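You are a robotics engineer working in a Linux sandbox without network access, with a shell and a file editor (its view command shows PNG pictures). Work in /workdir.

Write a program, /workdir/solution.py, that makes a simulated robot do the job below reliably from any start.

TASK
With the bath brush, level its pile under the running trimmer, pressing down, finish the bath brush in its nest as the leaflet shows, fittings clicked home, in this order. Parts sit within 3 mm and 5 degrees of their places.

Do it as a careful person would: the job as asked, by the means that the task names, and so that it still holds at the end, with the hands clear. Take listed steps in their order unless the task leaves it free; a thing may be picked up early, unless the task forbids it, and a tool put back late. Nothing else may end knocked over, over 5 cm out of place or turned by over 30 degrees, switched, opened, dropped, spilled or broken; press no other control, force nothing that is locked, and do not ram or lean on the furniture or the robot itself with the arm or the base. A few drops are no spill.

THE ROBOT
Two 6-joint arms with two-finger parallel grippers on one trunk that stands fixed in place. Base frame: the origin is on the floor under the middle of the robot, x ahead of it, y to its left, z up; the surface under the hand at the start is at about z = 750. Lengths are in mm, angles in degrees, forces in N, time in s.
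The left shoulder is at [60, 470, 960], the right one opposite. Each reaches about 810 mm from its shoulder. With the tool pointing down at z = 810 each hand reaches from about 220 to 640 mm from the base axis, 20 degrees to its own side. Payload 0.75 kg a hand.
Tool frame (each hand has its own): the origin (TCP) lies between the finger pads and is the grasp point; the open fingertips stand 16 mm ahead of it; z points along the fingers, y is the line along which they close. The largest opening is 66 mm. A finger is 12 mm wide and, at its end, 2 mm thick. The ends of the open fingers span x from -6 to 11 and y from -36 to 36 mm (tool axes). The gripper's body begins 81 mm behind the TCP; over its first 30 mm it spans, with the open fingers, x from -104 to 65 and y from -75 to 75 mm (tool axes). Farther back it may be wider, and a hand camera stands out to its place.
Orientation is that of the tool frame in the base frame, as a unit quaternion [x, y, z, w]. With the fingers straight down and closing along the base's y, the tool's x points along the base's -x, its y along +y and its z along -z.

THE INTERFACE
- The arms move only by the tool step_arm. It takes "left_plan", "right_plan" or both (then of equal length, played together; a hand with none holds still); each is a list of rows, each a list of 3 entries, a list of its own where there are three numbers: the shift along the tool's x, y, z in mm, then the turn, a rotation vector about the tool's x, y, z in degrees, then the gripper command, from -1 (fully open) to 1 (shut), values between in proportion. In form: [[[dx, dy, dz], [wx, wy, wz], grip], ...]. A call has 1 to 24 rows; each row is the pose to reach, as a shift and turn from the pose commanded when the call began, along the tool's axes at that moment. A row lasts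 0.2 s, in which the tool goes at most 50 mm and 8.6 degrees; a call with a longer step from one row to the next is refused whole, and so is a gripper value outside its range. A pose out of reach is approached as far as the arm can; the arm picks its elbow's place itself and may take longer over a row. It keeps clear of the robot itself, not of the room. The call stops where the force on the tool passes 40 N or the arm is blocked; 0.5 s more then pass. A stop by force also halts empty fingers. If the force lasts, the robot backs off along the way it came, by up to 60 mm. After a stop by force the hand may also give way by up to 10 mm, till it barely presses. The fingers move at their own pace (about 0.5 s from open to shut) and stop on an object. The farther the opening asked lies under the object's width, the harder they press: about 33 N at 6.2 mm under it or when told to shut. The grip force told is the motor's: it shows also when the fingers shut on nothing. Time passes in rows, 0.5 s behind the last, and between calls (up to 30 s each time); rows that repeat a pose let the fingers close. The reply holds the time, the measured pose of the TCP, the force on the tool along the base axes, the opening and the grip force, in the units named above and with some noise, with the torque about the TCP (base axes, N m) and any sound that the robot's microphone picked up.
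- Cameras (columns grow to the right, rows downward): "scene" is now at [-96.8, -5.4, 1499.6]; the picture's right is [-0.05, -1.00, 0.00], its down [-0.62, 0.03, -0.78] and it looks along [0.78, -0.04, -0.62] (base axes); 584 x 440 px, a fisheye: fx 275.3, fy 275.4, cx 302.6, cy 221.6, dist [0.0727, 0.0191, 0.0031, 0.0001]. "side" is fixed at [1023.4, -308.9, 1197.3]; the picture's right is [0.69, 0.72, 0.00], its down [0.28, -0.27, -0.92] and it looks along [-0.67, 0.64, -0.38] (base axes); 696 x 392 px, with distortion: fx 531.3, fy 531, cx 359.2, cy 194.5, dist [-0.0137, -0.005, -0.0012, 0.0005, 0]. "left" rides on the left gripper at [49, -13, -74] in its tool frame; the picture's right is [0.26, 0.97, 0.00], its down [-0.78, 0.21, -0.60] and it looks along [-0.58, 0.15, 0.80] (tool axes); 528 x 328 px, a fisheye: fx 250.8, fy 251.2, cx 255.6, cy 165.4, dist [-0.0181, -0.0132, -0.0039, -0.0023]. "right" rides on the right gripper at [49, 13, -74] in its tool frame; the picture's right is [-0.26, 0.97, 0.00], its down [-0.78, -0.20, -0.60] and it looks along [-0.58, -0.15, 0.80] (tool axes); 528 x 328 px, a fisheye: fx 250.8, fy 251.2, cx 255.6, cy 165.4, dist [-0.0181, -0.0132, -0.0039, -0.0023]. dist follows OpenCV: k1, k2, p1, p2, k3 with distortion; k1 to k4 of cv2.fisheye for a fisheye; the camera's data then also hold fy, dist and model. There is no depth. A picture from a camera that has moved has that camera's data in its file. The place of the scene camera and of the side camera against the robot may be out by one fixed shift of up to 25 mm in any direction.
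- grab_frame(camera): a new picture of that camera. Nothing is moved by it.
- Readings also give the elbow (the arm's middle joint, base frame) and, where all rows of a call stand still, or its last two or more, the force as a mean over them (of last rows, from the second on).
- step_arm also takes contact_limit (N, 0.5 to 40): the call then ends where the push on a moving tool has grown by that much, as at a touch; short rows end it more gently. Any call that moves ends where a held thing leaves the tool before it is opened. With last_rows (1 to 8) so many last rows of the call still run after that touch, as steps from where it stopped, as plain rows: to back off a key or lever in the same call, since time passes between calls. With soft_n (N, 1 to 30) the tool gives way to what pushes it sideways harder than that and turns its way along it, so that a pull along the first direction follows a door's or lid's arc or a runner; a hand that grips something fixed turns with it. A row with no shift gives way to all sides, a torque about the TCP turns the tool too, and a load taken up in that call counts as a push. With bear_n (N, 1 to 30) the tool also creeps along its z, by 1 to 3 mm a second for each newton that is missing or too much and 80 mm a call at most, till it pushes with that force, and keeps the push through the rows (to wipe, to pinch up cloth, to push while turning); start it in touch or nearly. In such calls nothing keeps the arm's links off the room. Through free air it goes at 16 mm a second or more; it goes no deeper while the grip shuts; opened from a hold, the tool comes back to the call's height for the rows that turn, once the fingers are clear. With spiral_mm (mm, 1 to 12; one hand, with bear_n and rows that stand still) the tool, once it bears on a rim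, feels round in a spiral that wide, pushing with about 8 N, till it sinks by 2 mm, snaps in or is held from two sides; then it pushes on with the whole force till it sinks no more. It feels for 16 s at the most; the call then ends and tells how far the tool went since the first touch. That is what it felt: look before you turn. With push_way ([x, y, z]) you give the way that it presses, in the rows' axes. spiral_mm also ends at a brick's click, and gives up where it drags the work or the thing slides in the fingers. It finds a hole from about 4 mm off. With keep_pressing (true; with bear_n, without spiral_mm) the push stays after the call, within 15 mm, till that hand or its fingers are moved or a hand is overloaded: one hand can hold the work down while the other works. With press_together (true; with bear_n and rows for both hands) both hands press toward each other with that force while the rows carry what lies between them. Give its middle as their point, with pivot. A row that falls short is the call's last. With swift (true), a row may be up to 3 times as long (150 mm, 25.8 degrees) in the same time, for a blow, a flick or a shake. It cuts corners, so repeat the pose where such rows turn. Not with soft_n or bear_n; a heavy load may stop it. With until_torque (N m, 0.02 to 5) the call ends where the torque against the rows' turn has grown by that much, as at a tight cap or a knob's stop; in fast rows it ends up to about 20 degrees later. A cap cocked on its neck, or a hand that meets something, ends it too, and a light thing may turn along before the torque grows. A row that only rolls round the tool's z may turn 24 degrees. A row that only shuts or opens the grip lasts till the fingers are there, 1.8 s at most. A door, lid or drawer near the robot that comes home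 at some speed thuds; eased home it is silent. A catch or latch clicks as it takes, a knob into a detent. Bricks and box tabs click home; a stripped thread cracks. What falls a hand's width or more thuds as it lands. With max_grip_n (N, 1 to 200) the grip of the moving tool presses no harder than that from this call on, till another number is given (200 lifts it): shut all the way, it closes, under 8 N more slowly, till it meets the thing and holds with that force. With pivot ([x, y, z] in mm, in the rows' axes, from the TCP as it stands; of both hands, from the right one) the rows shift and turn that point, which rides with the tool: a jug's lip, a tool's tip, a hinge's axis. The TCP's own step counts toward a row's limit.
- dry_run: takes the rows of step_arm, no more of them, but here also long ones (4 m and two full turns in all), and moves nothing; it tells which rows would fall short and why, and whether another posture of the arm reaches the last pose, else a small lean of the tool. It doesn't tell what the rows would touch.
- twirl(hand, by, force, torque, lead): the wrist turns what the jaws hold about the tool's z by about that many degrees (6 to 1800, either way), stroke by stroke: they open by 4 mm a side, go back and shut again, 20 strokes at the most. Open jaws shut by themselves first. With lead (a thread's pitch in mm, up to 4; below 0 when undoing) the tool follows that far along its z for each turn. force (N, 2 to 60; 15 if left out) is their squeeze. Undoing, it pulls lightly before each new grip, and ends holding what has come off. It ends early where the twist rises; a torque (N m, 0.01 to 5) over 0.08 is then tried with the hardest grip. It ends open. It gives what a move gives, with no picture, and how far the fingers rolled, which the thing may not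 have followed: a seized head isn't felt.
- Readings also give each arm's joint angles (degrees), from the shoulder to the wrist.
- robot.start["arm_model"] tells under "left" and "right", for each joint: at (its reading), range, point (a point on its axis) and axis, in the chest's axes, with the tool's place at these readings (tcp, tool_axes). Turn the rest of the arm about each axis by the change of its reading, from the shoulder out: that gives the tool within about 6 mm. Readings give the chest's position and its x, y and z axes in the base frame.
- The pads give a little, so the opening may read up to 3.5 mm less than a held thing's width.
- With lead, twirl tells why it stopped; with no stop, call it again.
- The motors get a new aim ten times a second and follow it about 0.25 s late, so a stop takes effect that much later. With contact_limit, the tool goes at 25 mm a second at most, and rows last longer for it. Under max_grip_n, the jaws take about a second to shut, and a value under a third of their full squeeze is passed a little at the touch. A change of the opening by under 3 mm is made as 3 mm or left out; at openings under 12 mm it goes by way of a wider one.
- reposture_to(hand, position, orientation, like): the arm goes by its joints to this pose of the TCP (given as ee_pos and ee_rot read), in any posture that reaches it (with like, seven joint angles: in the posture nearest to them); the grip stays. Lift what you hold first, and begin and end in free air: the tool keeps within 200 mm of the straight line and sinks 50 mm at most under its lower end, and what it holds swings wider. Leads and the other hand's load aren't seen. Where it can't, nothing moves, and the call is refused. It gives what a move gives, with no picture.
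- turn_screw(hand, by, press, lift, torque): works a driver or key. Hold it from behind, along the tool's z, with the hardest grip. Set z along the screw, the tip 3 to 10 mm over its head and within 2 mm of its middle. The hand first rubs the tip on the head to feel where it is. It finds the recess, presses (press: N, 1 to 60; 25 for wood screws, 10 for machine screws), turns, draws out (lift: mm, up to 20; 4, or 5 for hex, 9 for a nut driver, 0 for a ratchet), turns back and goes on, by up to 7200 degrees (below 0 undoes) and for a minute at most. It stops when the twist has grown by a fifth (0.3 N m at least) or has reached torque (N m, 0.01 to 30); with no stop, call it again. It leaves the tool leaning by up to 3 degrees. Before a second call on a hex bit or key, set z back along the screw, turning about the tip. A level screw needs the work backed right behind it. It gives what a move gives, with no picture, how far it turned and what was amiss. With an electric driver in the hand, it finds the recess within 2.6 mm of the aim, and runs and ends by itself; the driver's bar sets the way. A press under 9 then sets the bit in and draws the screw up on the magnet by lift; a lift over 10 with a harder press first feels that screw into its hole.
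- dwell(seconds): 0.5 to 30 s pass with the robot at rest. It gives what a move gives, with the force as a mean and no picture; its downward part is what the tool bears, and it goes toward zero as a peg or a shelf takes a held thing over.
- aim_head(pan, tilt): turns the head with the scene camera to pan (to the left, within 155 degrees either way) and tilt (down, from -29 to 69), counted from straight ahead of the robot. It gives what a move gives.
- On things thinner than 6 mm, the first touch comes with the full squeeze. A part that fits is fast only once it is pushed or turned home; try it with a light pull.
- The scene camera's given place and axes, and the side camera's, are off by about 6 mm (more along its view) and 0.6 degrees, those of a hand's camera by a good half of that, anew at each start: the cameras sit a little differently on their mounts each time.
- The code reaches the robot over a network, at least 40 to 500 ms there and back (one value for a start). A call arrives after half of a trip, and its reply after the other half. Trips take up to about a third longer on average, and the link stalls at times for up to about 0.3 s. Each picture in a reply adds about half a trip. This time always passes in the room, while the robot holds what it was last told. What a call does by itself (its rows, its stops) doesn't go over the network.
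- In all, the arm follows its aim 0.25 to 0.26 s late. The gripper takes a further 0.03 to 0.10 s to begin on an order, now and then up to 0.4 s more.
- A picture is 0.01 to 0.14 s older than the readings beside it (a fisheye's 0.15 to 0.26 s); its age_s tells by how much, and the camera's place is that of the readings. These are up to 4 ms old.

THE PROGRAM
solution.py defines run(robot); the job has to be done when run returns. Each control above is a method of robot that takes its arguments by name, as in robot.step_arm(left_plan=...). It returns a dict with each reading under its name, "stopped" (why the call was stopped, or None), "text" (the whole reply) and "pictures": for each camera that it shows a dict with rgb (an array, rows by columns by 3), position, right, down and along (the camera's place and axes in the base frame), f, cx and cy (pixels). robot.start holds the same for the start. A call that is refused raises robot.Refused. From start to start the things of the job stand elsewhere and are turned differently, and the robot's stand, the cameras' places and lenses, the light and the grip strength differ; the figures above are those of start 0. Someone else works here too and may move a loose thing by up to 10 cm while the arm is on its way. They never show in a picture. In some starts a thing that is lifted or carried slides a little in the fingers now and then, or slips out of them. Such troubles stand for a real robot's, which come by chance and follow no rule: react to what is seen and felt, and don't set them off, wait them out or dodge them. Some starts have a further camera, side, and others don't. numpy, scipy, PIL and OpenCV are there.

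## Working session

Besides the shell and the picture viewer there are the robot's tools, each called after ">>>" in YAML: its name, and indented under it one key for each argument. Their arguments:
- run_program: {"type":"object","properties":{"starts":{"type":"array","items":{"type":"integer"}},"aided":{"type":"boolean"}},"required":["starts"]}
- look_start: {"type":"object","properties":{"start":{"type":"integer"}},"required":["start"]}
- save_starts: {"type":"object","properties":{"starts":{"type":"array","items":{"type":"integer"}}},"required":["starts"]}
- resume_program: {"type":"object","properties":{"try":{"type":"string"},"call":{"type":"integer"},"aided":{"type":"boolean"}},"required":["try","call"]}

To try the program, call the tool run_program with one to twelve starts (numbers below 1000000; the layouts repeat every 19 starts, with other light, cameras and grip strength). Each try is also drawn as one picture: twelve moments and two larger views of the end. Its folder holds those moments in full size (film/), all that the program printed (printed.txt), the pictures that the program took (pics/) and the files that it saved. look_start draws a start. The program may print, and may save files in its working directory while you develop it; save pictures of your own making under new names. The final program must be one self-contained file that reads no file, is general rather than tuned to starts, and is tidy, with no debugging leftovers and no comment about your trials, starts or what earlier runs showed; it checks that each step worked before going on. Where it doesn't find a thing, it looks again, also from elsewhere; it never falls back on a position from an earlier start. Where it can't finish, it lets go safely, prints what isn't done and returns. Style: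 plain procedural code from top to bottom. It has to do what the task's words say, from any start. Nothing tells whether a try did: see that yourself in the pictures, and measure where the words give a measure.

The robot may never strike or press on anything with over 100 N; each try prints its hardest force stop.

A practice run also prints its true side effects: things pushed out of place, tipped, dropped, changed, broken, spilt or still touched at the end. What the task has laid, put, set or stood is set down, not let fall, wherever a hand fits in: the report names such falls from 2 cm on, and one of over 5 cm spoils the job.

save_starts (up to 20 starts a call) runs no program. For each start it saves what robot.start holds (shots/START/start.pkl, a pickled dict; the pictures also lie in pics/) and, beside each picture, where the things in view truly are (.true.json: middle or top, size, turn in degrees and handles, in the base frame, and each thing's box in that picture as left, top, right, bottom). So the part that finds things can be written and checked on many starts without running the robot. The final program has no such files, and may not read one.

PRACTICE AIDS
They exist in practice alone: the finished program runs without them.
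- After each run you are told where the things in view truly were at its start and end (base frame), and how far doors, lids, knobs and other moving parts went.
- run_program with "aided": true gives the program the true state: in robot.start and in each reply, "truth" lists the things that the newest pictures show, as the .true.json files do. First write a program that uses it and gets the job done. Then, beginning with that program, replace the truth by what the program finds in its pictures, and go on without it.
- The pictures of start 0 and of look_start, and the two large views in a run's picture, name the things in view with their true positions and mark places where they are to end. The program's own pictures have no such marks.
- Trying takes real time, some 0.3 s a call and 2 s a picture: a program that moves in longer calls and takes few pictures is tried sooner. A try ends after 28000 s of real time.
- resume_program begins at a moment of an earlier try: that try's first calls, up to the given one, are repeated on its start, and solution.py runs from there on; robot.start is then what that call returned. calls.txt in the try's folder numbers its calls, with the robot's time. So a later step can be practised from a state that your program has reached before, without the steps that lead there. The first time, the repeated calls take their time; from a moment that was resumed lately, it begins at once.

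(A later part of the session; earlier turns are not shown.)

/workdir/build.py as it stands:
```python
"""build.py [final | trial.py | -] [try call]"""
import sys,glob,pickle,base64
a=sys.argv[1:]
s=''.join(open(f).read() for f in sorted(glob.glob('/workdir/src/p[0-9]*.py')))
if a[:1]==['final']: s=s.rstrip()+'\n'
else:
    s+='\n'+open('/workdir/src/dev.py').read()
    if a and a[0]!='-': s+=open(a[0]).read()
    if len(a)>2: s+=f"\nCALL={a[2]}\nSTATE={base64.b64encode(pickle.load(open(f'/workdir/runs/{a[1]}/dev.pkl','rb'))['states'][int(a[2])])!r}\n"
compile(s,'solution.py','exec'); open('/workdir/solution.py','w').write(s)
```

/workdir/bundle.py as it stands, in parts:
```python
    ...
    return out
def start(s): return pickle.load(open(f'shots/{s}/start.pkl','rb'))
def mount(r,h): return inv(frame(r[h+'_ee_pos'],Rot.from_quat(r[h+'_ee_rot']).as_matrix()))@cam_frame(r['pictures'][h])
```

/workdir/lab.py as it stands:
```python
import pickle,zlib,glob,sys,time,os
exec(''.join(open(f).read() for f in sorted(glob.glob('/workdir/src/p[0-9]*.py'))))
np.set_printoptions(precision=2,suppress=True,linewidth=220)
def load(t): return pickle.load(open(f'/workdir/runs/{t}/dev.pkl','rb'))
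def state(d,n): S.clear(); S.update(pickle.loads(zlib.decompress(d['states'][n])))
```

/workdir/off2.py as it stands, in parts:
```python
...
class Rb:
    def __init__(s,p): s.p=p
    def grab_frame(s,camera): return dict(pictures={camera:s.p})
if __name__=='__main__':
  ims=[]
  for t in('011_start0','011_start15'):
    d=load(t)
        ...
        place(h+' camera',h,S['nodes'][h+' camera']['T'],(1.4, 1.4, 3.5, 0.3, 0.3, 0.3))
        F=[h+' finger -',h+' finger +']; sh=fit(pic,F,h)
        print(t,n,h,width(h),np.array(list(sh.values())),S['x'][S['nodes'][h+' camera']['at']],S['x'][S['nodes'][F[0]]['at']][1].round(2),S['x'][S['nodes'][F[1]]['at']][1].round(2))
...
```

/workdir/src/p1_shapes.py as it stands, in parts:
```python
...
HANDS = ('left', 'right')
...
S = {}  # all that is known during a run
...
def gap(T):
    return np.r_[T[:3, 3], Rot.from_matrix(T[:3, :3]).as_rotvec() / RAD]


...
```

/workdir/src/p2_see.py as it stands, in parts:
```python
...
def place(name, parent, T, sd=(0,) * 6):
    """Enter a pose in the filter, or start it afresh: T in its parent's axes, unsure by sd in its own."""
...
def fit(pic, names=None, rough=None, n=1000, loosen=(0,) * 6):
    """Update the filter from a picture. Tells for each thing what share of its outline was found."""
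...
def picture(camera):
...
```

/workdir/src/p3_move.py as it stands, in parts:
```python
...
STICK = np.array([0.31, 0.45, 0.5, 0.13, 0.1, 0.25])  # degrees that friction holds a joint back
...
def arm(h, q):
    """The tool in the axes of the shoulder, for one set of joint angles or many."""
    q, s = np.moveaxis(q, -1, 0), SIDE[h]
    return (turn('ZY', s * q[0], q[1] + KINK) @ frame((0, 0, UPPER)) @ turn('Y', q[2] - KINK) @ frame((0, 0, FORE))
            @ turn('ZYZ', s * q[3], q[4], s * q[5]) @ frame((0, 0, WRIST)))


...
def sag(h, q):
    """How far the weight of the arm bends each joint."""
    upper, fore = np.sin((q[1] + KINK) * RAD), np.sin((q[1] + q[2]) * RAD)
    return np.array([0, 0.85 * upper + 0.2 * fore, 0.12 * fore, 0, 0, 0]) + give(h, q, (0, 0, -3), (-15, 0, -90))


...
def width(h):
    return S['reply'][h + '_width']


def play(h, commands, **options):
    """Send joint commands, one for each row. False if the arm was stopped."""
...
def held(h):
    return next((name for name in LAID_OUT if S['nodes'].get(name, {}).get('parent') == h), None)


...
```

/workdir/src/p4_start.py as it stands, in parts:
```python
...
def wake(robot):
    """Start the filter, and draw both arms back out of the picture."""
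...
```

View /tmp/o1.png

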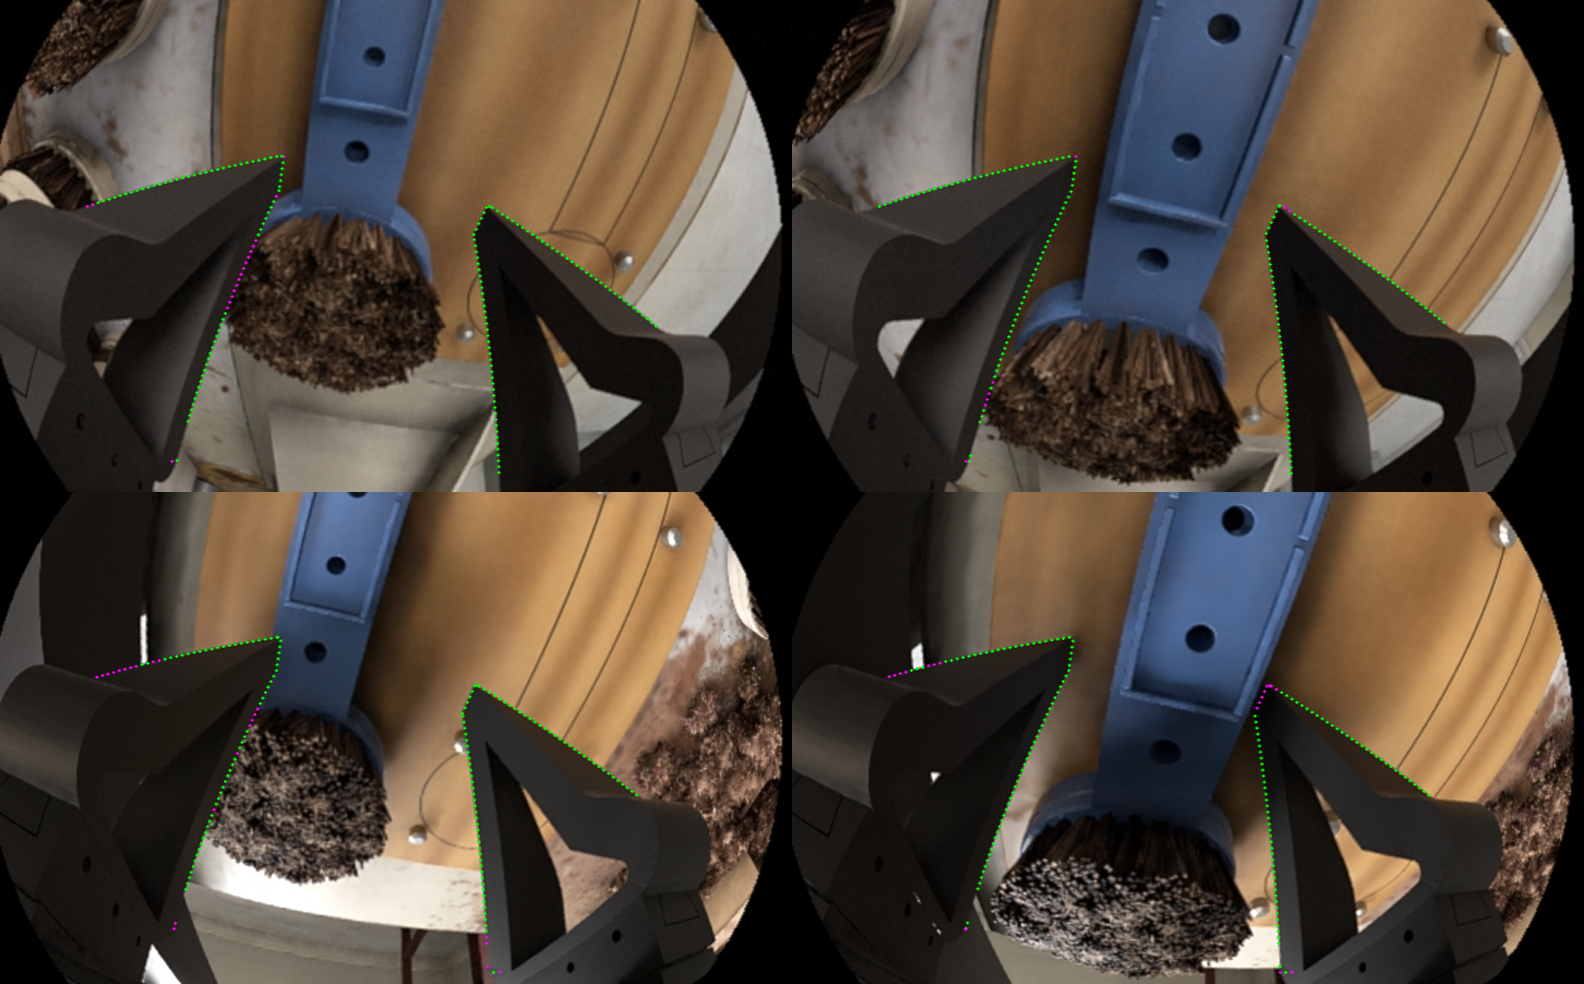

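```bash
cd /workdir && cat > off3.py <<'EOF'
from off2 import *
for t in('011_start0','011_start15'):
  d=load(t)
  for sd in((2.2,2.2,3.5,.3,.3,.3),(6,6,8,.3,.3,.3),(6,6,8,2,2,2)):
    x=None
    for n,k,kw,r in [l for l in d['log'] if l[1]=='grab_frame']:
        h=kw['camera']
        if h=='scene': continue
        state(d,n-1); S['robot']=Rb(d['pics'][n]); pic=picture(h); at=S['nodes'][h+' camera']['at']
        if held(h) or abs(r.get(h+'_width',width(h))-width(h))>.5: continue
        place(h+' camera',h,S['nodes'][h+' camera']['T'],sd)
        if x is not None: S['x'][at]=x; S['cov'][at,at]=c
        F=[h+' finger -',h+' finger +']; sh=fit(pic,F,h if x is None else None)
        first=x is None
        x=S['x'][at].copy(); c=S['cov'][at,at].copy()
        if first or n>70: print(t,n,h,width(h),np.array(list(sh.values())),x,np.sqrt(np.diag(c)),S['x'][S['nodes'][F[0]]['at']][1].round(2),S['x'][S['nodes'][F[1]]['at']][1].round(2))
  print(gap(S['nodes'][h+' camera']['T']),pic['f'],pic['cx'],pic['cy'])
# start pictures
for s in range(19):
    st=pickle.load(open(f'shots/{s}/start.pkl','rb')); out=[]
    class R:
        start=st
        def reposture_to(s,**k): raise KeyError
    try: wake(R())
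    except KeyError: pass
    for h in HANDS:
        S['robot']=Rb(st['pictures'][h]); pic=picture(h)
        place(h+' camera',h,S['nodes'][h+' camera']['T'],(3,3,4,.3,.3,.3))
        F=[h+' finger -',h+' finger +']; sh=fit(pic,F,h); out+=[np.array(list(sh.values())),S['x'][S['nodes'][h+' camera']['at']][:3]]
    print(s,*out)
EOF
python off3.py
```

```text
011_start0 8 left 56.0 [0.78 1.  ] [ 0.29  1.35 -0.83  0.09  0.04 -0.12] [0.51 0.41 1.14 0.23 0.25 0.16] 0.03 -0.05
011_start0 73 left 25.9 [0.88 0.65] [ 0.15  1.67 -0.94  0.31  0.11 -0.18] [0.29 0.2  0.49 0.12 0.17 0.08] -0.08 0.02
011_start0 8 left 56.0 [0.76 1.  ] [ 0.31  1.41 -1.    0.11  0.03 -0.12] [0.52 0.43 1.21 0.23 0.26 0.16] 0.0 -0.01
011_start0 73 left 25.9 [0.88 0.65] [ 0.15  1.69 -0.98  0.31  0.11 -0.18] [0.29 0.2  0.49 0.12 0.17 0.08] -0.08 0.02
011_start0 8 left 56.0 [0.76 1.  ] [ 0.21  1.59 -1.04  0.25  0.08 -0.16] [0.89 0.57 1.22 0.36 0.5  0.2 ] 0.0 -0.01
011_start0 73 left 25.9 [0.88 0.65] [ 0.07  1.76 -0.98  0.37  0.16 -0.2 ] [0.35 0.21 0.49 0.14 0.2  0.09] -0.09 0.02
[ 49.07 -12.8  -74.48 -31.16 -23.98  72.41] 250.8 255.6 165.4
011_start15 8 left 56.0 [0.78 0.95] [ 3.18  4.47 -5.   -0.02  0.2  -0.07] [0.53 0.46 1.01 0.24 0.26 0.17] 0.17 -0.29
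011_start15 80 left 26.4 [0.85 0.83] [ 3.01  4.98 -5.73  0.17  0.35 -0.1 ] [0.29 0.21 0.48 0.12 0.16 0.08] 0.05 -0.04
011_start15 8 left 56.0 [0.77 0.95] [ 3.39  4.88 -6.07  0.05  0.13 -0.06] [0.55 0.5  1.26 0.25 0.26 0.17] 0.03 -0.04
011_start15 80 left 26.4 [0.87 0.82] [ 3.05  5.12 -6.13  0.2   0.33 -0.09] [0.3  0.21 0.45 0.12 0.16 0.08] 0.03 -0.0
011_start15 8 left 56.0 [0.78 0.94] [ 2.63  5.01 -6.06  0.16  0.56 -0.11] [0.94 0.69 1.26 0.41 0.51 0.2 ] 0.03 -0.05
011_start15 80 left 26.4 [0.87 0.81] [ 2.76  5.12 -6.04  0.22  0.5  -0.11] [0.35 0.23 0.5  0.13 0.19 0.08] 0.03 -0.01
[ 48.18 -13.59 -74.85 -31.15 -24.02  72.34] 250.8 255.6 165.4
0 [0.87 0.93] [ 0.29  1.39 -1.26] [0.94 0.83] [-0.83  6.23 -1.24]
1 [0.87 0.82] [ 1.37  3.85 -1.74] [0.87 0.67] [ 1.97  1.37 -2.33]
2 [0.92 0.91] [-0.59  5.59 -6.36] [0.94 0.93] [-1.15  1.77  7.06]
3 [0.82 0.88] [-2.1   2.96  4.12] [0.59 0.79] [-1.69  1.1  -4.19]
4 [0.74 0.89] [2.52 6.39 1.47] [0.47 0.9 ] [-3.84  3.5   9.74]
5 [0.88 0.89] [ 1.16  5.34 -0.84] [0.86 0.81] [ 0.44  3.2  -4.11]
6 [0.95 0.92] [-2.98  4.72  0.4 ] [0.78 0.77] [1.49 3.09 3.48]
7 [0.97 0.97] [-0.09  2.59 -0.22] [0.88 0.81] [0.56 4.06 3.14]
8 [0.88 0.87] [ 0.41  0.69 -5.7 ] [0.6  0.91] [ 3.49  4.54 -5.04]
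9 [0.81 0.86] [-1.01  0.31 -3.29] [0.72 0.82] [ 0.95 -0.59  9.24]
10 [0.94 0.87] [ 0.49  2.59 -4.44] [0.56 0.84] [ 4.15  2.1  -2.9 ]
11 [0.88 0.89] [-2.68  4.95  2.97] [0.87 0.66] [-0.3  -0.21  0.34]
12 [0.92 0.83] [-1.27  3.66 -2.65] [0.53 0.84] [-1.95 -0.12  4.24]
13 [0.8  0.92] [-0.53  5.65 -3.12] [0.77 0.85] [1.43 6.01 0.3 ]
14 [0.86 0.85] [-2.25 -0.47  0.3 ] [0.51 0.82] [1.6  0.03 3.56]
15 [0.85 0.96] [ 3.36  4.69 -5.67] [0.79 0.89] [1.95 2.47 9.83]
16 [0.94 0.94] [-0.87  3.35 -7.29] [0.82 0.89] [-1.08  2.72 -1.04]
17 [0.87 0.94] [ 1.13  5.14 -0.51] [0.65 0.83] [-2.56 -0.81  3.19]
18 [0.75 1.  ] [-4.43  3.72  2.26] [0.63 0.81] [-0.27  4.86 -1.79]
```

```bash
cd /workdir && cat > off4.py <<'EOF'
exec(open('lab.py').read())
rows=[]
for t in sys.argv[1:]:
    d=load(t); prev={}
    for l in d['log']:
        if l[1]=='drive':
            n,_,h,q,qr,aim,push=l[:7]
            st=pickle.loads(zlib.decompress(d['states'][n-1])); q0=st['q'][h]
            rep=[m for m in d['log'] if m[0]==n and m[1]=='step_arm'][0]
            if push is not None or rep[3]['stopped']: continue
            S.clear(); S.update(st)
            lag=st['lag'][h]; way=(aim-(q-sag(h,q)-lag))/STICK
            rows.append((t,n,h,q,qr-aim,way.round(),q-q0,held(h)))
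            if len(sys.argv)<6: print(t[:3],n,h[0],q.round().astype(int),((qr-aim-sag(h,q))*100).round().astype(int),way.round().astype(int),(q-q0).round(1),held(h))
pickle.dump(rows,open('/tmp/rows.pkl','wb'))
EOF
python off4.py 011_start0 011_start15 013_start0 | cut -c1-170
```

```text
011 2 l [ 75 -30 108   0  95  30] [-71  55 -27   6  -4 -14] [ 1 -1  1  0  1 -1] [ 41.9 -17.3   4.2  -0.   13.2  -3.1] None
011 4 r [ 75 -30 108   0  95  30] [ 29  66 -20 -25 -34  78] [ 1 -1  1 -1  1 -1] [ 19.6 -54.1  45.3  -0.1   7.3 -24.8] None
011 7 l [ 27  28  96   0  56 118] [  9 -56  52 -20  24 -77] [-1  1 -1  1 -1  1] [-47.4  57.9 -11.9   0.1 -39.5  88.5] None
011 9 l [ 27  34  93   3  53 119] [ 41 -68  85 -37 -10 -25] [-1  1 -1  1 -1  1] [-0.4  6.6 -3.2  3.1 -3.3  1.9] None
011 11 l [ 27  35  93   3  52 119] [ 36 -68  83 -18 -18  47] [-1  1 -1  1  1 -1] [-0.3  0.7 -0.7  0.3  0.2 -0.5] None
011 14 l [ 35  20 117   3  43 129] [-12  95 -38 -24   6  10] [ 1 -1  1 -1 -1  1] [  8.3 -14.8  23.6  -0.9  -9.7   9.1] brush
011 16 l [ 35  21 117   2  42 129] [ 30   2 -37  -6  29   0] [ 0  1  1 -1 -1  1] [-0.   0.2  0.2 -0.2 -1.2  0.3] brush
011 17 l [ 35  21 117   2  42 129] [ 58  42  17  24  -5 -13] [-1  0  0 -1 -1  1] [-0.1  0.  -0.  -0.2 -0.2  0.1] brush
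011 18 l [ 35  21 117   2  42 129] [53 -5 17 -1 20  2] [-1  1  0 -1  1  1] [-0.1  0.1 -0.  -0.3  0.3  0.1] brush
011 19 l [ 35  21 117   2  42 129] [ 19 -11  18 -17  17  51] [ 0  1  0  1 -1 -1] [ 0.   0.1 -0.   0.2 -0.4 -0.2] brush
011 20 l [ 35  22 117   2  40 129] [ 20 -73 -17  -5  18 -11] [ 0  1  1 -1 -1  1] [ 0.   1.7  0.2 -0.1 -1.6  0.1] brush
011 22 l [ 35  18 117   2  44 129] [ 15  62  62 -43 -11  47] [ 0 -1 -1  1  1 -1] [-0.  -3.6 -0.6  0.1  4.2 -0.1] None
011 24 l [ 55  44  65   3  71 148] [ 24 -36  16  -8  38 -26] [-1  1 -1 -1  1  1] [ 20.1  25.9 -51.8   1.6  26.7  19. ] None
011 26 l [ 55  49  65   3  66 147] [  34 -108   74   -4  -70   12] [-1  1  1 -1 -1 -1] [-0.1  4.4  0.5 -0.1 -4.9 -0.3] None
011 28 l [ 55  49  66   3  66 147] [ 32 -42  17   3  27 -22] [-1  1 -1 -1  1  1] [-0.1  1.  -1.6 -0.1  0.8  0.3] None
011 29 l [ 55  49  66   3  66 147] [ -4  89 -81 -12  44  27] [ 0 -1  1 -1 -1 -1] [ 0.  -0.6  1.5 -0.1 -1.2 -0.2] None
011 30 l [ 55  49  66   3  66 147] [ -8  78  -9 -25  10  26] [ 1 -1  0  1  0  0] [ 0.1 -0.4 -0.   0.2  0.   0. ] None
011 31 l [ 55  49  66   3  66 147] [ 38 -22  45  -1 -13  25] [-1  1 -1 -1  1 -1] [-0.2  0.1 -0.2 -0.1  0.2 -0.2] None
011 34 l [ 40  22 109   4  50 132] [ 27  65   0 -14 -20  27] [-1 -1  1 -1 -1 -1] [-15.1 -26.8  42.6   0.3 -15.9 -15.1] grip
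011 36 l [ 39  23 109   4  48 132] [ -5 -51  66 -13  13  22] [ 0  1 -1  1 -1 -1] [ 0.   1.6 -0.8  0.4 -0.9 -0.2] grip
011 38 l [ 39  23 109   4  48 132] [ 37 -42 -53 -26  47  49] [-1  1  1  1 -1 -1] [-0.1  0.5  0.3  0.1 -0.7 -0.3] grip
011 39 l [ 39  24 109   4  47 132] [ 43 -82 -37 -33  62  39] [-1  1  1  1 -1 -1] [-0.1  0.6  0.3  0.1 -1.1 -0.3] grip
011 44 l [ 39  21 109   4  51 132] [  9  87  65   1  -7 -29] [ 0 -1 -1 -1  1  1] [-0.  -3.2 -0.8 -0.1  4.   0.1] None
011 46 l [46 45 60  4 75 93] [ -20 -102   88  -14   20   54] [ 1  1 -1 -1 -1 -1] [  6.2  23.3 -48.5  -0.7  24.5 -38.3] None
011 48 l [45 49 62  3 70 93] [ 16 -73 -20  -4  -3   8] [ 0  1  1 -1 -1 -1] [-0.   4.5  1.1 -0.1 -5.4 -0.2] None
011 50 l [45 49 62  3 69 93] [ 19 -72  21 -28 -40 -10] [ 0  1  1  0 -1  1] [-0.   0.1  0.1 -0.  -0.1  0.5] None
011 51 l [45 49 62  3 69 93] [ 42 -25 102 -25 -22  36] [-1  0 -1  1  1 -1] [-0.1 -0.  -0.4  0.1  0.4 -0.3] None
011 54 l [ 36  17 109   4  55  54] [ 64  50  -6 -36   6  72] [-1 -1  1  1 -1 -1] [ -9.  -31.4  46.9   0.4 -14.6 -39.2] rivet 1
011 56 l [ 36  19 109   5  54  53] [ 49 -57  91 -28 -30  38] [-1  1 -1  1 -1 -1] [-0.7  1.9 -0.7  1.1 -0.6 -1.6] rivet 1
011 58 l [ 36  20 109   5  54  52] [ 12 -40  29 -35 -18  12] [0 1 0 1 1 1] [0.  0.4 0.  0.2 0.1 0.2] rivet 1
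011 59 l [ 36  20 109   5  54  52] [-19  68 -27 -33  31  20] [ 1 -1  1  1 -1 -1] [ 0.1 -0.2  0.1  0.1 -0.3 -0.2] rivet 1
011 60 l [ 36  20 109   5  53  52] [-22 -53 -34 -18   7   8] [ 1  1  1  0 -1  1] [ 0.1  0.5  0.4 -0.  -1.2  0.4] rivet 1
011 61 l [ 36  21 109   5  52  52] [   5 -152  -42  -27   14   42] [ 0  1  1  0 -1 -1] [ 0.   0.9  0.3  0.  -0.6 -0.4] rivet 1
011 62 l [ 36  22 110   5  51  52] [-114 -169  -71  -88  -25   -2] [ 0  1  1  1 -1  1] [ 0.   1.7  0.3  0.1 -1.   0.1] rivet 1
011 63 l [ 36  22 110   5  51  52] [-142 -146  -91 -106  -52   53] [ 1  1  1  1 -1 -1] [ 1.2  0.9  0.5  0.6 -0.4 -0.1] rivet 1
011 72 l [ 34  20 109   5  55  52] [ -3  84  42 -46   6  -9] [ 0 -1 -1 -1  1  1] [-0.  -3.1 -1.  -0.1  4.1  0.2] None
011 2 l [ 75 -30 108   0  95  30] [-17  53  73 -22 -27 -49] [ 1 -1 -1  1  1  1] [51.7 -2.5 -8.   0.1 11.4  6.8] None
011 4 r [ 75 -30 108   0  95  30] [-44  88 -60   1   1  -1] [ 1 -1  1 -1 -1 -1] [ 16.2 -74.2  81.   -0.1  -8.  -28.3] None
011 7 l [ 64  39  76   0  65 -26] [ 39 -15   6   6  30  42] [-1  1 -1  1 -1 -1] [-10.9  68.9 -31.7   0.2 -30.2 -55.9] None
011 9 l [ 67  41  83   0  55 -24] [-23 -39 -50   0  13 -16] [ 1  1  1  1 -1  1] [  2.4   1.6   7.4   0.2 -10.2   1.3] None
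011 11 l [ 67  41  83   0  54 -24] [-35 -79 -34  28  59 -53] [ 1  1  1  0 -1  1] [ 0.2  0.4  0.1 -0.  -0.6  0.4] None
011 12 l [ 67  41  83   0  54 -24] [ -40 -108   68    1   60  -10] [ 1  1 -1 -1 -1  1] [ 0.1  0.4 -0.2 -0.2 -0.5  0.4] None
011 13 l [ 67  41  83   0  54 -24] [ -13 -132   13  -49   55   83] [ 0  1  0  1  0 -1] [ 0.   0.3 -0.   0.2 -0.  -0.4] None
011 14 l [ 67  41  83   0  54 -24] [ -23 -163  -24  -46   39   83] [ 0  1  1  1  0 -1] [ 0.   0.2  0.1  0.2 -0.  -0.4] None
011 17 l [ 56  49  64   0  65 -35] [ 39 -40  27   5   4  23] [-1  1 -1  1  1 -1] [ -9.9   8.3 -19.6   0.2  12.  -10.6] brush
011 19 l [ 56  50  62   1  66 -36] [ 27 -12  86  32 -31  49] [-1  0 -1 -1  1 -1] [-0.3  0.  -0.4 -0.3  0.9 -0.4] brush
011 20 l [ 56  50  62   1  66 -36] [-25 -25   4   8  43  31] [ 1  1 -1  0  1 -1] [ 0.1  0.2 -0.6 -0.   0.3 -0.3] brush
011 21 l [ 56  50  62   1  66 -36] [ 39  73 -60  30  15 -35] [-1 -1  1  1 -1  1] [-0.1 -0.1  0.8  0.1 -0.7  0.2] brush
011 22 l [ 56  50  62   1  66 -36] [ 11  81  13   9  39 -22] [ 0 -1 -1 -1  1  1] [-0.  -0.1 -0.3 -0.2  0.5  0.2] brush
011 23 l [ 56  51  63   1  65 -36] [ -4 -79 -43   2  48  62] [ 0  1  1  1 -1 -1] [-0.   0.9  0.5  0.5 -1.7 -0.1] brush
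011 25 l [ 56  48  63   1  67 -36] [ 11 105  38  24  -5  20] [ 0 -1 -1  0  1  0] [-0.  -2.2 -0.8 -0.   3.   0. ] None
011 27 l [ 36  18 114   0  46 -55] [ 24  50  -2  39 -13 -48] [-1 -1  1 -1 -1  1] [-19.9 -31.   51.9  -0.6 -21.4 -18.8] None
011 29 l [ 36  24 115   0  39 -55] [-33 -46 -10  30  17 -59] [ 1  1  1 -1 -1  1] [ 0.1  6.   0.6 -0.4 -6.8  0.7] None
011 31 l [ 36  25 115   0  38 -55] [  43 -101   -2  -29   45   28] [-1  1  1  1 -1 -1] [-0.1  0.5  0.2  0.3 -0.6 -0.2] None
011 32 l [ 36  25 115   0  38 -55] [  35 -132   55  -17  130   40] [-1  1 -1  1 -1 -1] [-0.1  0.5 -0.1  0.3 -0.3 -0.4] None
011 33 l [ 36  25 115   0  38 -55] [ -41 -184  -39   38  126   50] [ 1  1  1 -1 -1 -1] [ 0.1  0.3  0.4 -0.1 -0.8 -0.1] None
011 34 l [ 36  25 115   0  38 -55] [ -55 -205   46   59  147   50] [ 1  1 -1 -1  0 -1] [ 0.1  0.5 -0.1 -0.3  0.  -0.1] None
011 37 l [ 54  39  79  -1  59 -37] [  -6 -120   22  -46   37   27] [ 1  1 -1  1 -1  1] [ 17.9  14.1 -34.9  -0.6  20.3  18.4] grip
011 39 l [ 54  39  80   0  56 -37] [  57 -123  -61  -74   54   93] [-1  1  1  1 -1 -1] [-0.4  0.5  1.6  1.  -1.9 -0.4] grip
011 41 l [ 54  40  80   0  57 -38] [  -2 -120   33  -29    6   57] [ 1  1 -1  1  1 -1] [ 0.1  0.2 -0.3  0.2  0.2 -0.5] grip
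011 42 l [ 54  40  80   0  57 -38] [ 33 -73 -28  11   7 -13] [ 0  0  1 -1  1  1] [-0.  -0.   0.1 -0.4  0.3  0.3] grip
011 43 l [ 54  40  80   0  57 -38] [ 32 -72  38 -40  28   9] [ 0  0 -1 -1  0  1] [-0.  -0.  -0.4 -0.1 -0.   0.2] grip
011 44 l [ 54  40  80   0  57 -38] [ 38 -71 -40 -42  19  62] [ 0  0  1  1 -1 -1] [-0.  -0.   0.3  0.5 -0.1 -0.2] grip
011 45 l [ 54  40  80   0  56 -38] [  52 -129    6  -11   64   27] [-1  1 -1 -1 -1  0] [-0.1  0.5 -0.1 -0.2 -0.6 -0. ] grip
011 50 l [ 53  38  80   0  60 -38] [ 19  34  29 -30  11  37] [ 0 -1 -1  0  1  0] [-0.  -2.4 -0.8  0.   3.3 -0. ] None
011 52 l [ 49  14 118   0  47 -72] [ 59  -3 -51 -21  54  96] [-1 -1  1  1 -1 -1] [ -4.  -25.3  38.2   0.4 -12.4 -34.1] None
011 54 l [ 49  19 120   0  39 -72] [  48 -121  -32  -24   67   57] [-1  1  1 -1 -1 -1] [-0.1  5.9  2.2 -0.1 -7.7 -0.6] None
011 56 l [ 49  20 120   0  39 -72] [ -18 -136  -13  -24   35   -1] [ 1  1  1  1 -1  1] [ 0.1  0.7  0.2  0.3 -0.8  0.4] None
011 59 l [  55   40   73    0   65 -111] [  -9 -124   38   -4   25   86] [ 1  1 -1 -1  1 -1] [  6.3  19.9 -47.   -0.4  25.7 -38.9] rivet 1
011 61 l [  56   41   73   -1   63 -110] [  20 -145   -3   14   -4   31] [ 0  1  1 -1 -1  0] [-0.   1.   1.4 -0.6 -1.7 -0. ] rivet 1
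011 63 l [  56   41   73   -2   63 -110] [ -31 -104    1   20   58  -22] [ 1  1 -1 -1  1  1] [ 0.3  0.2 -0.2 -1.   0.4  0.8] rivet 1
011 64 l [  56   41   73   -2   63 -110] [-26   7 -77 -18  61 -31] [ 1 -1  1 -1 -1  1] [ 0.2 -0.4  0.9 -0.1 -0.8  0.6] rivet 1
011 65 l [  56   41   73   -2   63 -110] [ 15  19  46 -36  28  -7] [ 0 -1 -1  1  1  1] [-0.  -0.2 -0.2  0.4  0.2  0.1] rivet 1
011 66 l [  56   41   73   -2   63 -110] [ 37  24  58 -19  10  75] [-1 -1 -1 -1  1 -1] [-0.1 -0.1 -0.2 -0.1  0.1 -0.2] rivet 1
011 67 l [  56   41   73   -2   63 -110] [   1 -111   -6  -24   15   19] [ 0  1  1  1 -1 -1] [-0.   0.4  0.1  0.1 -0.5 -0.3] rivet 1
011 68 l [  56   42   74   -2   62 -109] [ -30 -130  -12  -23   92  -11] [ 1  1 -1 -1 -1  1] [ 0.1  0.9 -0.1 -0.2 -0.5  0.6] rivet 1
011 69 l [  56   42   74   -2   61 -109] [  -2 -237 -132  -68   60   59] [ 0  1  1  1 -1 -1] [ 0.   0.8  1.3  0.2 -1.5 -0.2] rivet 1
011 70 l [  56   43   74   -2   61 -109] [  -8 -327 -137  -62    5   40] [ 0  1  1  1 -1 -1] [ 0.   1.6  0.4  0.2 -0.4 -0.2] rivet 1
011 79 l [  56   40   74   -1   64 -109] [  5 -43  64  13 -41  29] [ 0 -1 -1  0  1 -1] [ 0.  -2.2 -1.1  0.   3.3 -0.1] None
013 96 l [ 36  19 110   6  52  52] [  7   7  33  -2 -45 -29] [ 0 -1 -1 -1  1  1] [-0.  -3.1 -1.  -0.1  4.1  0.2] None
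013 100 l [ 36  19 112   6  47  52] [ -32 -112  -79  -22  -22  -22] [ 1  1  1  1 -1  1] [ 0.3  0.8  2.9  0.1 -3.8  0.1] None
013 102 l [ 36  19 113   6  47  52] [ -46 -114  -69  -10  -28  -35] [ 1  1  1  0 -1  1] [ 0.3  0.2  0.5  0.  -0.8  0.3] None
013 103 l [ 36  20 113   6  46  52] [ -34 -102  -24    4  -60   -9] [ 1  1  0  0 -1  1] [ 0.2  0.4  0.   0.  -0.4  0.1] None
013 111 l [ 36  17 112   6  50  52] [ -5  -7  26  24 -59 -17] [ 0 -1 -1 -1  1  1] [-0.  -3.1 -1.1 -0.2  4.2  0.2] None
```

```bash
cd /workdir && cat > off5.py <<'EOF'
exec(open('lab.py').read())
d=load('012_start0'); h='left'
ns=sorted(d['states']); E=[]
for n in ns[2:32]:
    state(d,n); q=S['q'][h]; a=S['aim'][h]
    e=gap(inv(arm(h,a+sag(h,q)))@arm(h,q))
    print(n,a.round(1),((q-a-sag(h,q))*100).round().astype(int),np.array(S['reply']['left_ft_force']),np.array(S['reply']['left_moment']))
EOF
python off5.py
```

```text
61 [ 35.7  16.3 107.    5.9  59.2  52.3] [  6  -6   3  -1 -47  26] [ 3.  -2.5 -0.9] [-0.01 -0.11  0.03]
62 [ 35.7  16.3 107.    3.9  57.2  52.3] [ 3 -2  1 -3  9 20] [ 1.4 -0.8  1.2] [0.04 0.11 0.08]
63 [ 35.7  16.3 107.    5.9  59.2  52.3] [  4  -4   2 -14 -23  -3] [ 3.  -1.9  0.3] [ 0.03 -0.1   0.05]
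64 [ 35.7  16.3 107.    3.9  57.2  52.3] [ 7 -9 13 27 14 -4] [ 2.1 -2.   0.5] [0.   0.11 0.09]
65 [ 35.7  16.3 107.    5.9  59.2  52.3] [  3  -6   8 -25 -18  -9] [ 2.3 -2.2 -0.4] [ 0.02 -0.08  0.08]
66 [ 35.7  16.3 107.    3.9  57.2  52.3] [ 3 -6 12 15 19 10] [ 1.3  0.4 -0.1] [ 0.04  0.11 -0.05]
67 [ 35.7  16.3 107.    3.9  57.2  52.3] [ 4 -5 13  5 10  5] [1.6 0.7 0. ] [-0.02  0.12  0.01]
68 [ 35.7  16.3 107.    3.9  57.2  52.3] [ 4 -5 13  5 10  5] [ 0.9 -0.2  0.8] [-0.03  0.11 -0.03]
69 [ 35.7  16.3 107.    3.9  57.2  52.3] [ 4 -5 13  5 10  5] [0.5 0.2 0.5] [-0.01  0.08 -0.01]
70 [ 35.7  16.3 107.    5.9  59.2  52.3] [  7  -4   6 -35   6  12] [-0.3  0.6 -1. ] [-0.04 -0.09 -0.11]
71 [ 35.7  16.3 107.    3.9  57.2  52.3] [  9 -10  15  -4  20   4] [ 0.5  0.2 -0.8] [-0.07  0.01  0.05]
72 [ 35.7  16.3 107.    5.9  59.2  52.3] [  8  -5  14 -55  15  23] [ 1.9 -0.4 -1.8] [ 0.02 -0.11 -0.12]
73 [ 35.7  16.3 107.    3.9  57.2  52.3] [ 6 -3  6 17 53 26] [-2.   1.6  0. ] [0.01 0.11 0.11]
74 [ 35.7  16.3 107.    5.9  59.2  52.3] [ 14  -5   9 -31   2  39] [ 2.8 -1.6  0.1] [0.1  0.05 0.02]
75 [ 35.7  16.3 107.    3.9  57.2  52.3] [  8  -9  14 -13  28  19] [ 2.1 -0.5  0.4] [-0.02  0.13  0.01]
76 [ 36.7  17.8 104.    5.9  59.7  53.3] [-23 -78 113 -42 -25 -45] [-5.4  5.   0.6] [ 0.   -0.12 -0.11]
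77 [ 34.7  14.8 110.    3.9  56.7  51.3] [12 50 -6 16  5 12] [ 5.6 -4.8 -1.5] [0.   0.07 0.11]
78 [ 36.7  17.8 104.    5.9  59.7  53.3] [-31 -73  77 -46   5 -47] [-6.3  5.2 -0.6] [ 0.07 -0.1  -0.12]
79 [ 34.7  14.8 110.    3.9  56.7  51.3] [ 47  94 -73  -3  24  58] [ 6.5 -4.  -2.8] [-0.02  0.06  0.08]
80 [ 36.7  17.8 104.    5.9  59.7  53.3] [ 22 -63  88 -61 -19  10] [-6.1  5.2 -0.3] [-0.02 -0.12 -0.12]
81 [ 34.7  14.8 110.    3.9  56.7  51.3] [ 48  92 -55 -13  17  52] [ 6.  -4.5 -2.4] [-0.01  0.08  0.11]
82 [ 34.7  14.8 110.    3.9  56.7  51.3] [ 45  86 -37 -14   5  28] [ 5.  -4.2 -2.3] [-0.02  0.1   0.14]
83 [ 34.7  14.8 110.    3.9  56.7  51.3] [ 45  85 -34 -15   4  28] [ 6.4 -5.2 -2.8] [0.   0.08 0.1 ]
84 [ 34.7  14.8 110.    3.9  56.7  51.3] [ 44  82 -29 -15   3  26] [ 4.7 -4.5 -1. ] [0.04 0.09 0.09]
85 [ 36.7  17.8 104.    5.9  59.7  53.3] [-26 -42  60  -7  -9 -29] [-5.8  5.7  0.4] [ 0.02 -0.12 -0.05]
86 [ 34.7  14.8 110.    3.9  56.7  51.3] [ 25  67 -49  24  39  10] [ 6.  -5.  -2.8] [-0.01  0.1   0.11]
87 [ 36.7  17.8 104.    5.9  59.7  53.3] [-25 -25  12 -27  22 -14] [-6.7  5.6 -0.5] [ 0.01 -0.14 -0.13]
88 [ 34.7  14.8 110.    3.9  56.7  51.3] [ 23  86 -68  -5  46  24] [ 6.4 -4.8 -2.6] [0.05 0.14 0.17]
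89 [ 36.7  17.8 104.    5.9  59.7  53.3] [-19 -24  58 -22 -25 -27] [-6.9  4.2  0. ] [ 0.   -0.09 -0.1 ]
90 [ 34.7  14.8 110.    3.9  56.7  51.3] [ 32 100 -55  27   9  50] [ 6.3 -5.  -3.6] [0.   0.11 0.15]
```

```bash
cd /workdir && cat > x3.py <<'EOF'
def trial(robot):
    h='left'; a=S['aim'][h].copy(); q0=S['q'][h].copy(); f=lambda v:' '.join('%4d'%x for x in np.clip(v*100,-999,999))
    cur=np.zeros(6)
    def go(d,n):
        nonlocal cur
        play(h,[a+cur+(d-cur)*(k+1)/n for k in range(n)]); cur=d; print(n,f(np.array(d)[[1,3,4]]),'|',f(S['q'][h]-q0-d))
    e=np.array([0,0,0,1,1,0.])
    for k in range(1,9): go(e*.05*k,1)
    for k in range(1,7): go(e*(.4+.2*k),1)
    for k in range(1,7): go(e*(1.6+.2*k),4)
    for k in range(1,5): go(e*(2.8-.6*k),1)
    for k in range(1,5): go(e*(.4-.6*k),6)
EOF
python build.py x3.py 012_start0 69
```

```text
(no output)
```

>>> resume_program:
  try: "012_start0"
  call: 69

```text
start 0: the program ran to its end; ended at 114 s after 28 calls; force stops 0; side effects: bath rivet is still touched; picture: runs/015_start0/film.png
truly, at the start (base frame, mm): bath brush middle [465.0, 252.0, 789.0], turned -89.0 degrees; work board middle [414.0, 163.0, 762.0], turned -89.0 degrees; wooden grip middle [362.0, 18.0, 771.0], turned -89.0 degrees; brass rivet middle [431.0, 69.0, 780.0], turned -89.0 degrees; brass rivet middle [432.0, 19.0, 780.0], turned -89.0 degrees; brass rivet middle [432.0, -31.0, 780.0], turned -89.0 degrees; red thumb pad middle [486.0, 70.0, 776.0], turned -89.0 degrees; steel eyelet middle [487.0, 20.0, 777.0], turned -89.0 degrees; white hanging loop middle [487.0, -31.0, 784.0], turned -89.0 degrees; rough brush middle [646.0, 331.0, 911.0], turned 60.0 degrees; fibre wad middle [583.0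, 38.0, 754.0]; rough brush middle [644.0, 330.0, 865.0], turned 10.0 degrees; fibre wad middle [593.0, 87.0, 754.0]; matted fibre clump middle [631.0, 11.0, 757.0], turned -90.0 degrees; rough brush middle [642.0, 329.0, 819.0], turned -40.0 degrees; fibre wad middle [643.0, -36.0, 756.0]
truly, at the end (base frame, mm): bath brush middle [358.0, 251.0, 789.0], turned -89.0 degrees; work board middle [414.0, 163.0, 762.0], turned -89.0 degrees; wooden grip middle [358.0, 204.0, 791.0], turned -89.0 degrees; brass rivet middle [374.0, 232.0, 835.0], turned -121.0 degrees; brass rivet middle [432.0, 19.0, 780.0], turned -89.0 degrees; brass rivet middle [432.0, -31.0, 780.0], turned -89.0 degrees; red thumb pad middle [486.0, 70.0, 776.0], turned -89.0 degrees; steel eyelet middle [487.0, 20.0, 777.0], turned -89.0 degrees; white hanging loop middle [487.0, -31.0, 784.0], turned -89.0 degrees; rough brush middle [598.0, 205.0, 773.0], turned 0.0 degrees; fibre wad middle [593.0, 87.0, 754.0]; rough brush middle [644.0, 330.0, 865.0], turned 10.0 degrees; rough brush middle [642.0, 329.0, 819.0], turned -40.0 degrees; rough brush middle [646.0, 331.0, 911.0], turned 60.0 degrees; rough brush middle [639.0, 328.0, 773.0], turned -90.0 degrees; fibre wad middle [631.0, 128.0, 755.0]
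```

```bash
cd /workdir && cut -c1-300 runs/015_start0/printed.txt | grep -v '^ *$'
```

```text
1    0    5    5 |    0    2   -6   -5   -1    0
1    0   10   10 |    0    2   -6  -10   -6    0
1    0   15   15 |    0    2   -6  -15  -11    0
1    0   20   20 |    0    0   -3  -20  -17    0
1    0   25   25 |    0    4   -9  -24  -21    1
1    0   30   30 |    0    2   -6  -29  -27    0
1    0   35   35 |    5   -3    6  -22  -45    8
1    0   40   40 |    4   -4   10  -26  -52    7
1    0   60   60 |    6    2   -3  -40  -12    7
1    0   80   80 |    3   -2    5  -31  -41   12
1    0  100  100 |    0   -2    1  -33  -42   11
1    0  120  120 |    1   -2    4  -26  -39    0
1    0  140  140 |    1   -2    4  -46  -59    0
1    0  160  160 |    0    0    3  -41    8    1
4    0  180  180 |    2   -2    7  -49  -20    7
4    0  200  200 |    5   -2    1  -31  -19   12
4    0  220  220 |    2   -1    1  -23  -31    9
4    0  240  240 |    2    0    0  -17  -41   -3
4    0  260  260 |    4    0    1  -27  -23    5
4    0  280  280 |    5    1   -1  -47  -43    6
1    0  219  219 |    6    2    0   14  -17    4
1    0  160  160 |    4   -2    1   38   -2   -5
1    0  100  100 |    4   -6   10   14  -20   -9
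1    0   39   39 |    0   -5    8   27    0  -12
6    0  -19  -19 |    1    4   -2    3  -15   -2
6    0  -80  -80 |    1   -2    4  -11  -36    1
6    0 -140 -140 |    2   -5    4   12  -38    0
6    0 -200 -200 |    0    0    4  -24  -17    3
```

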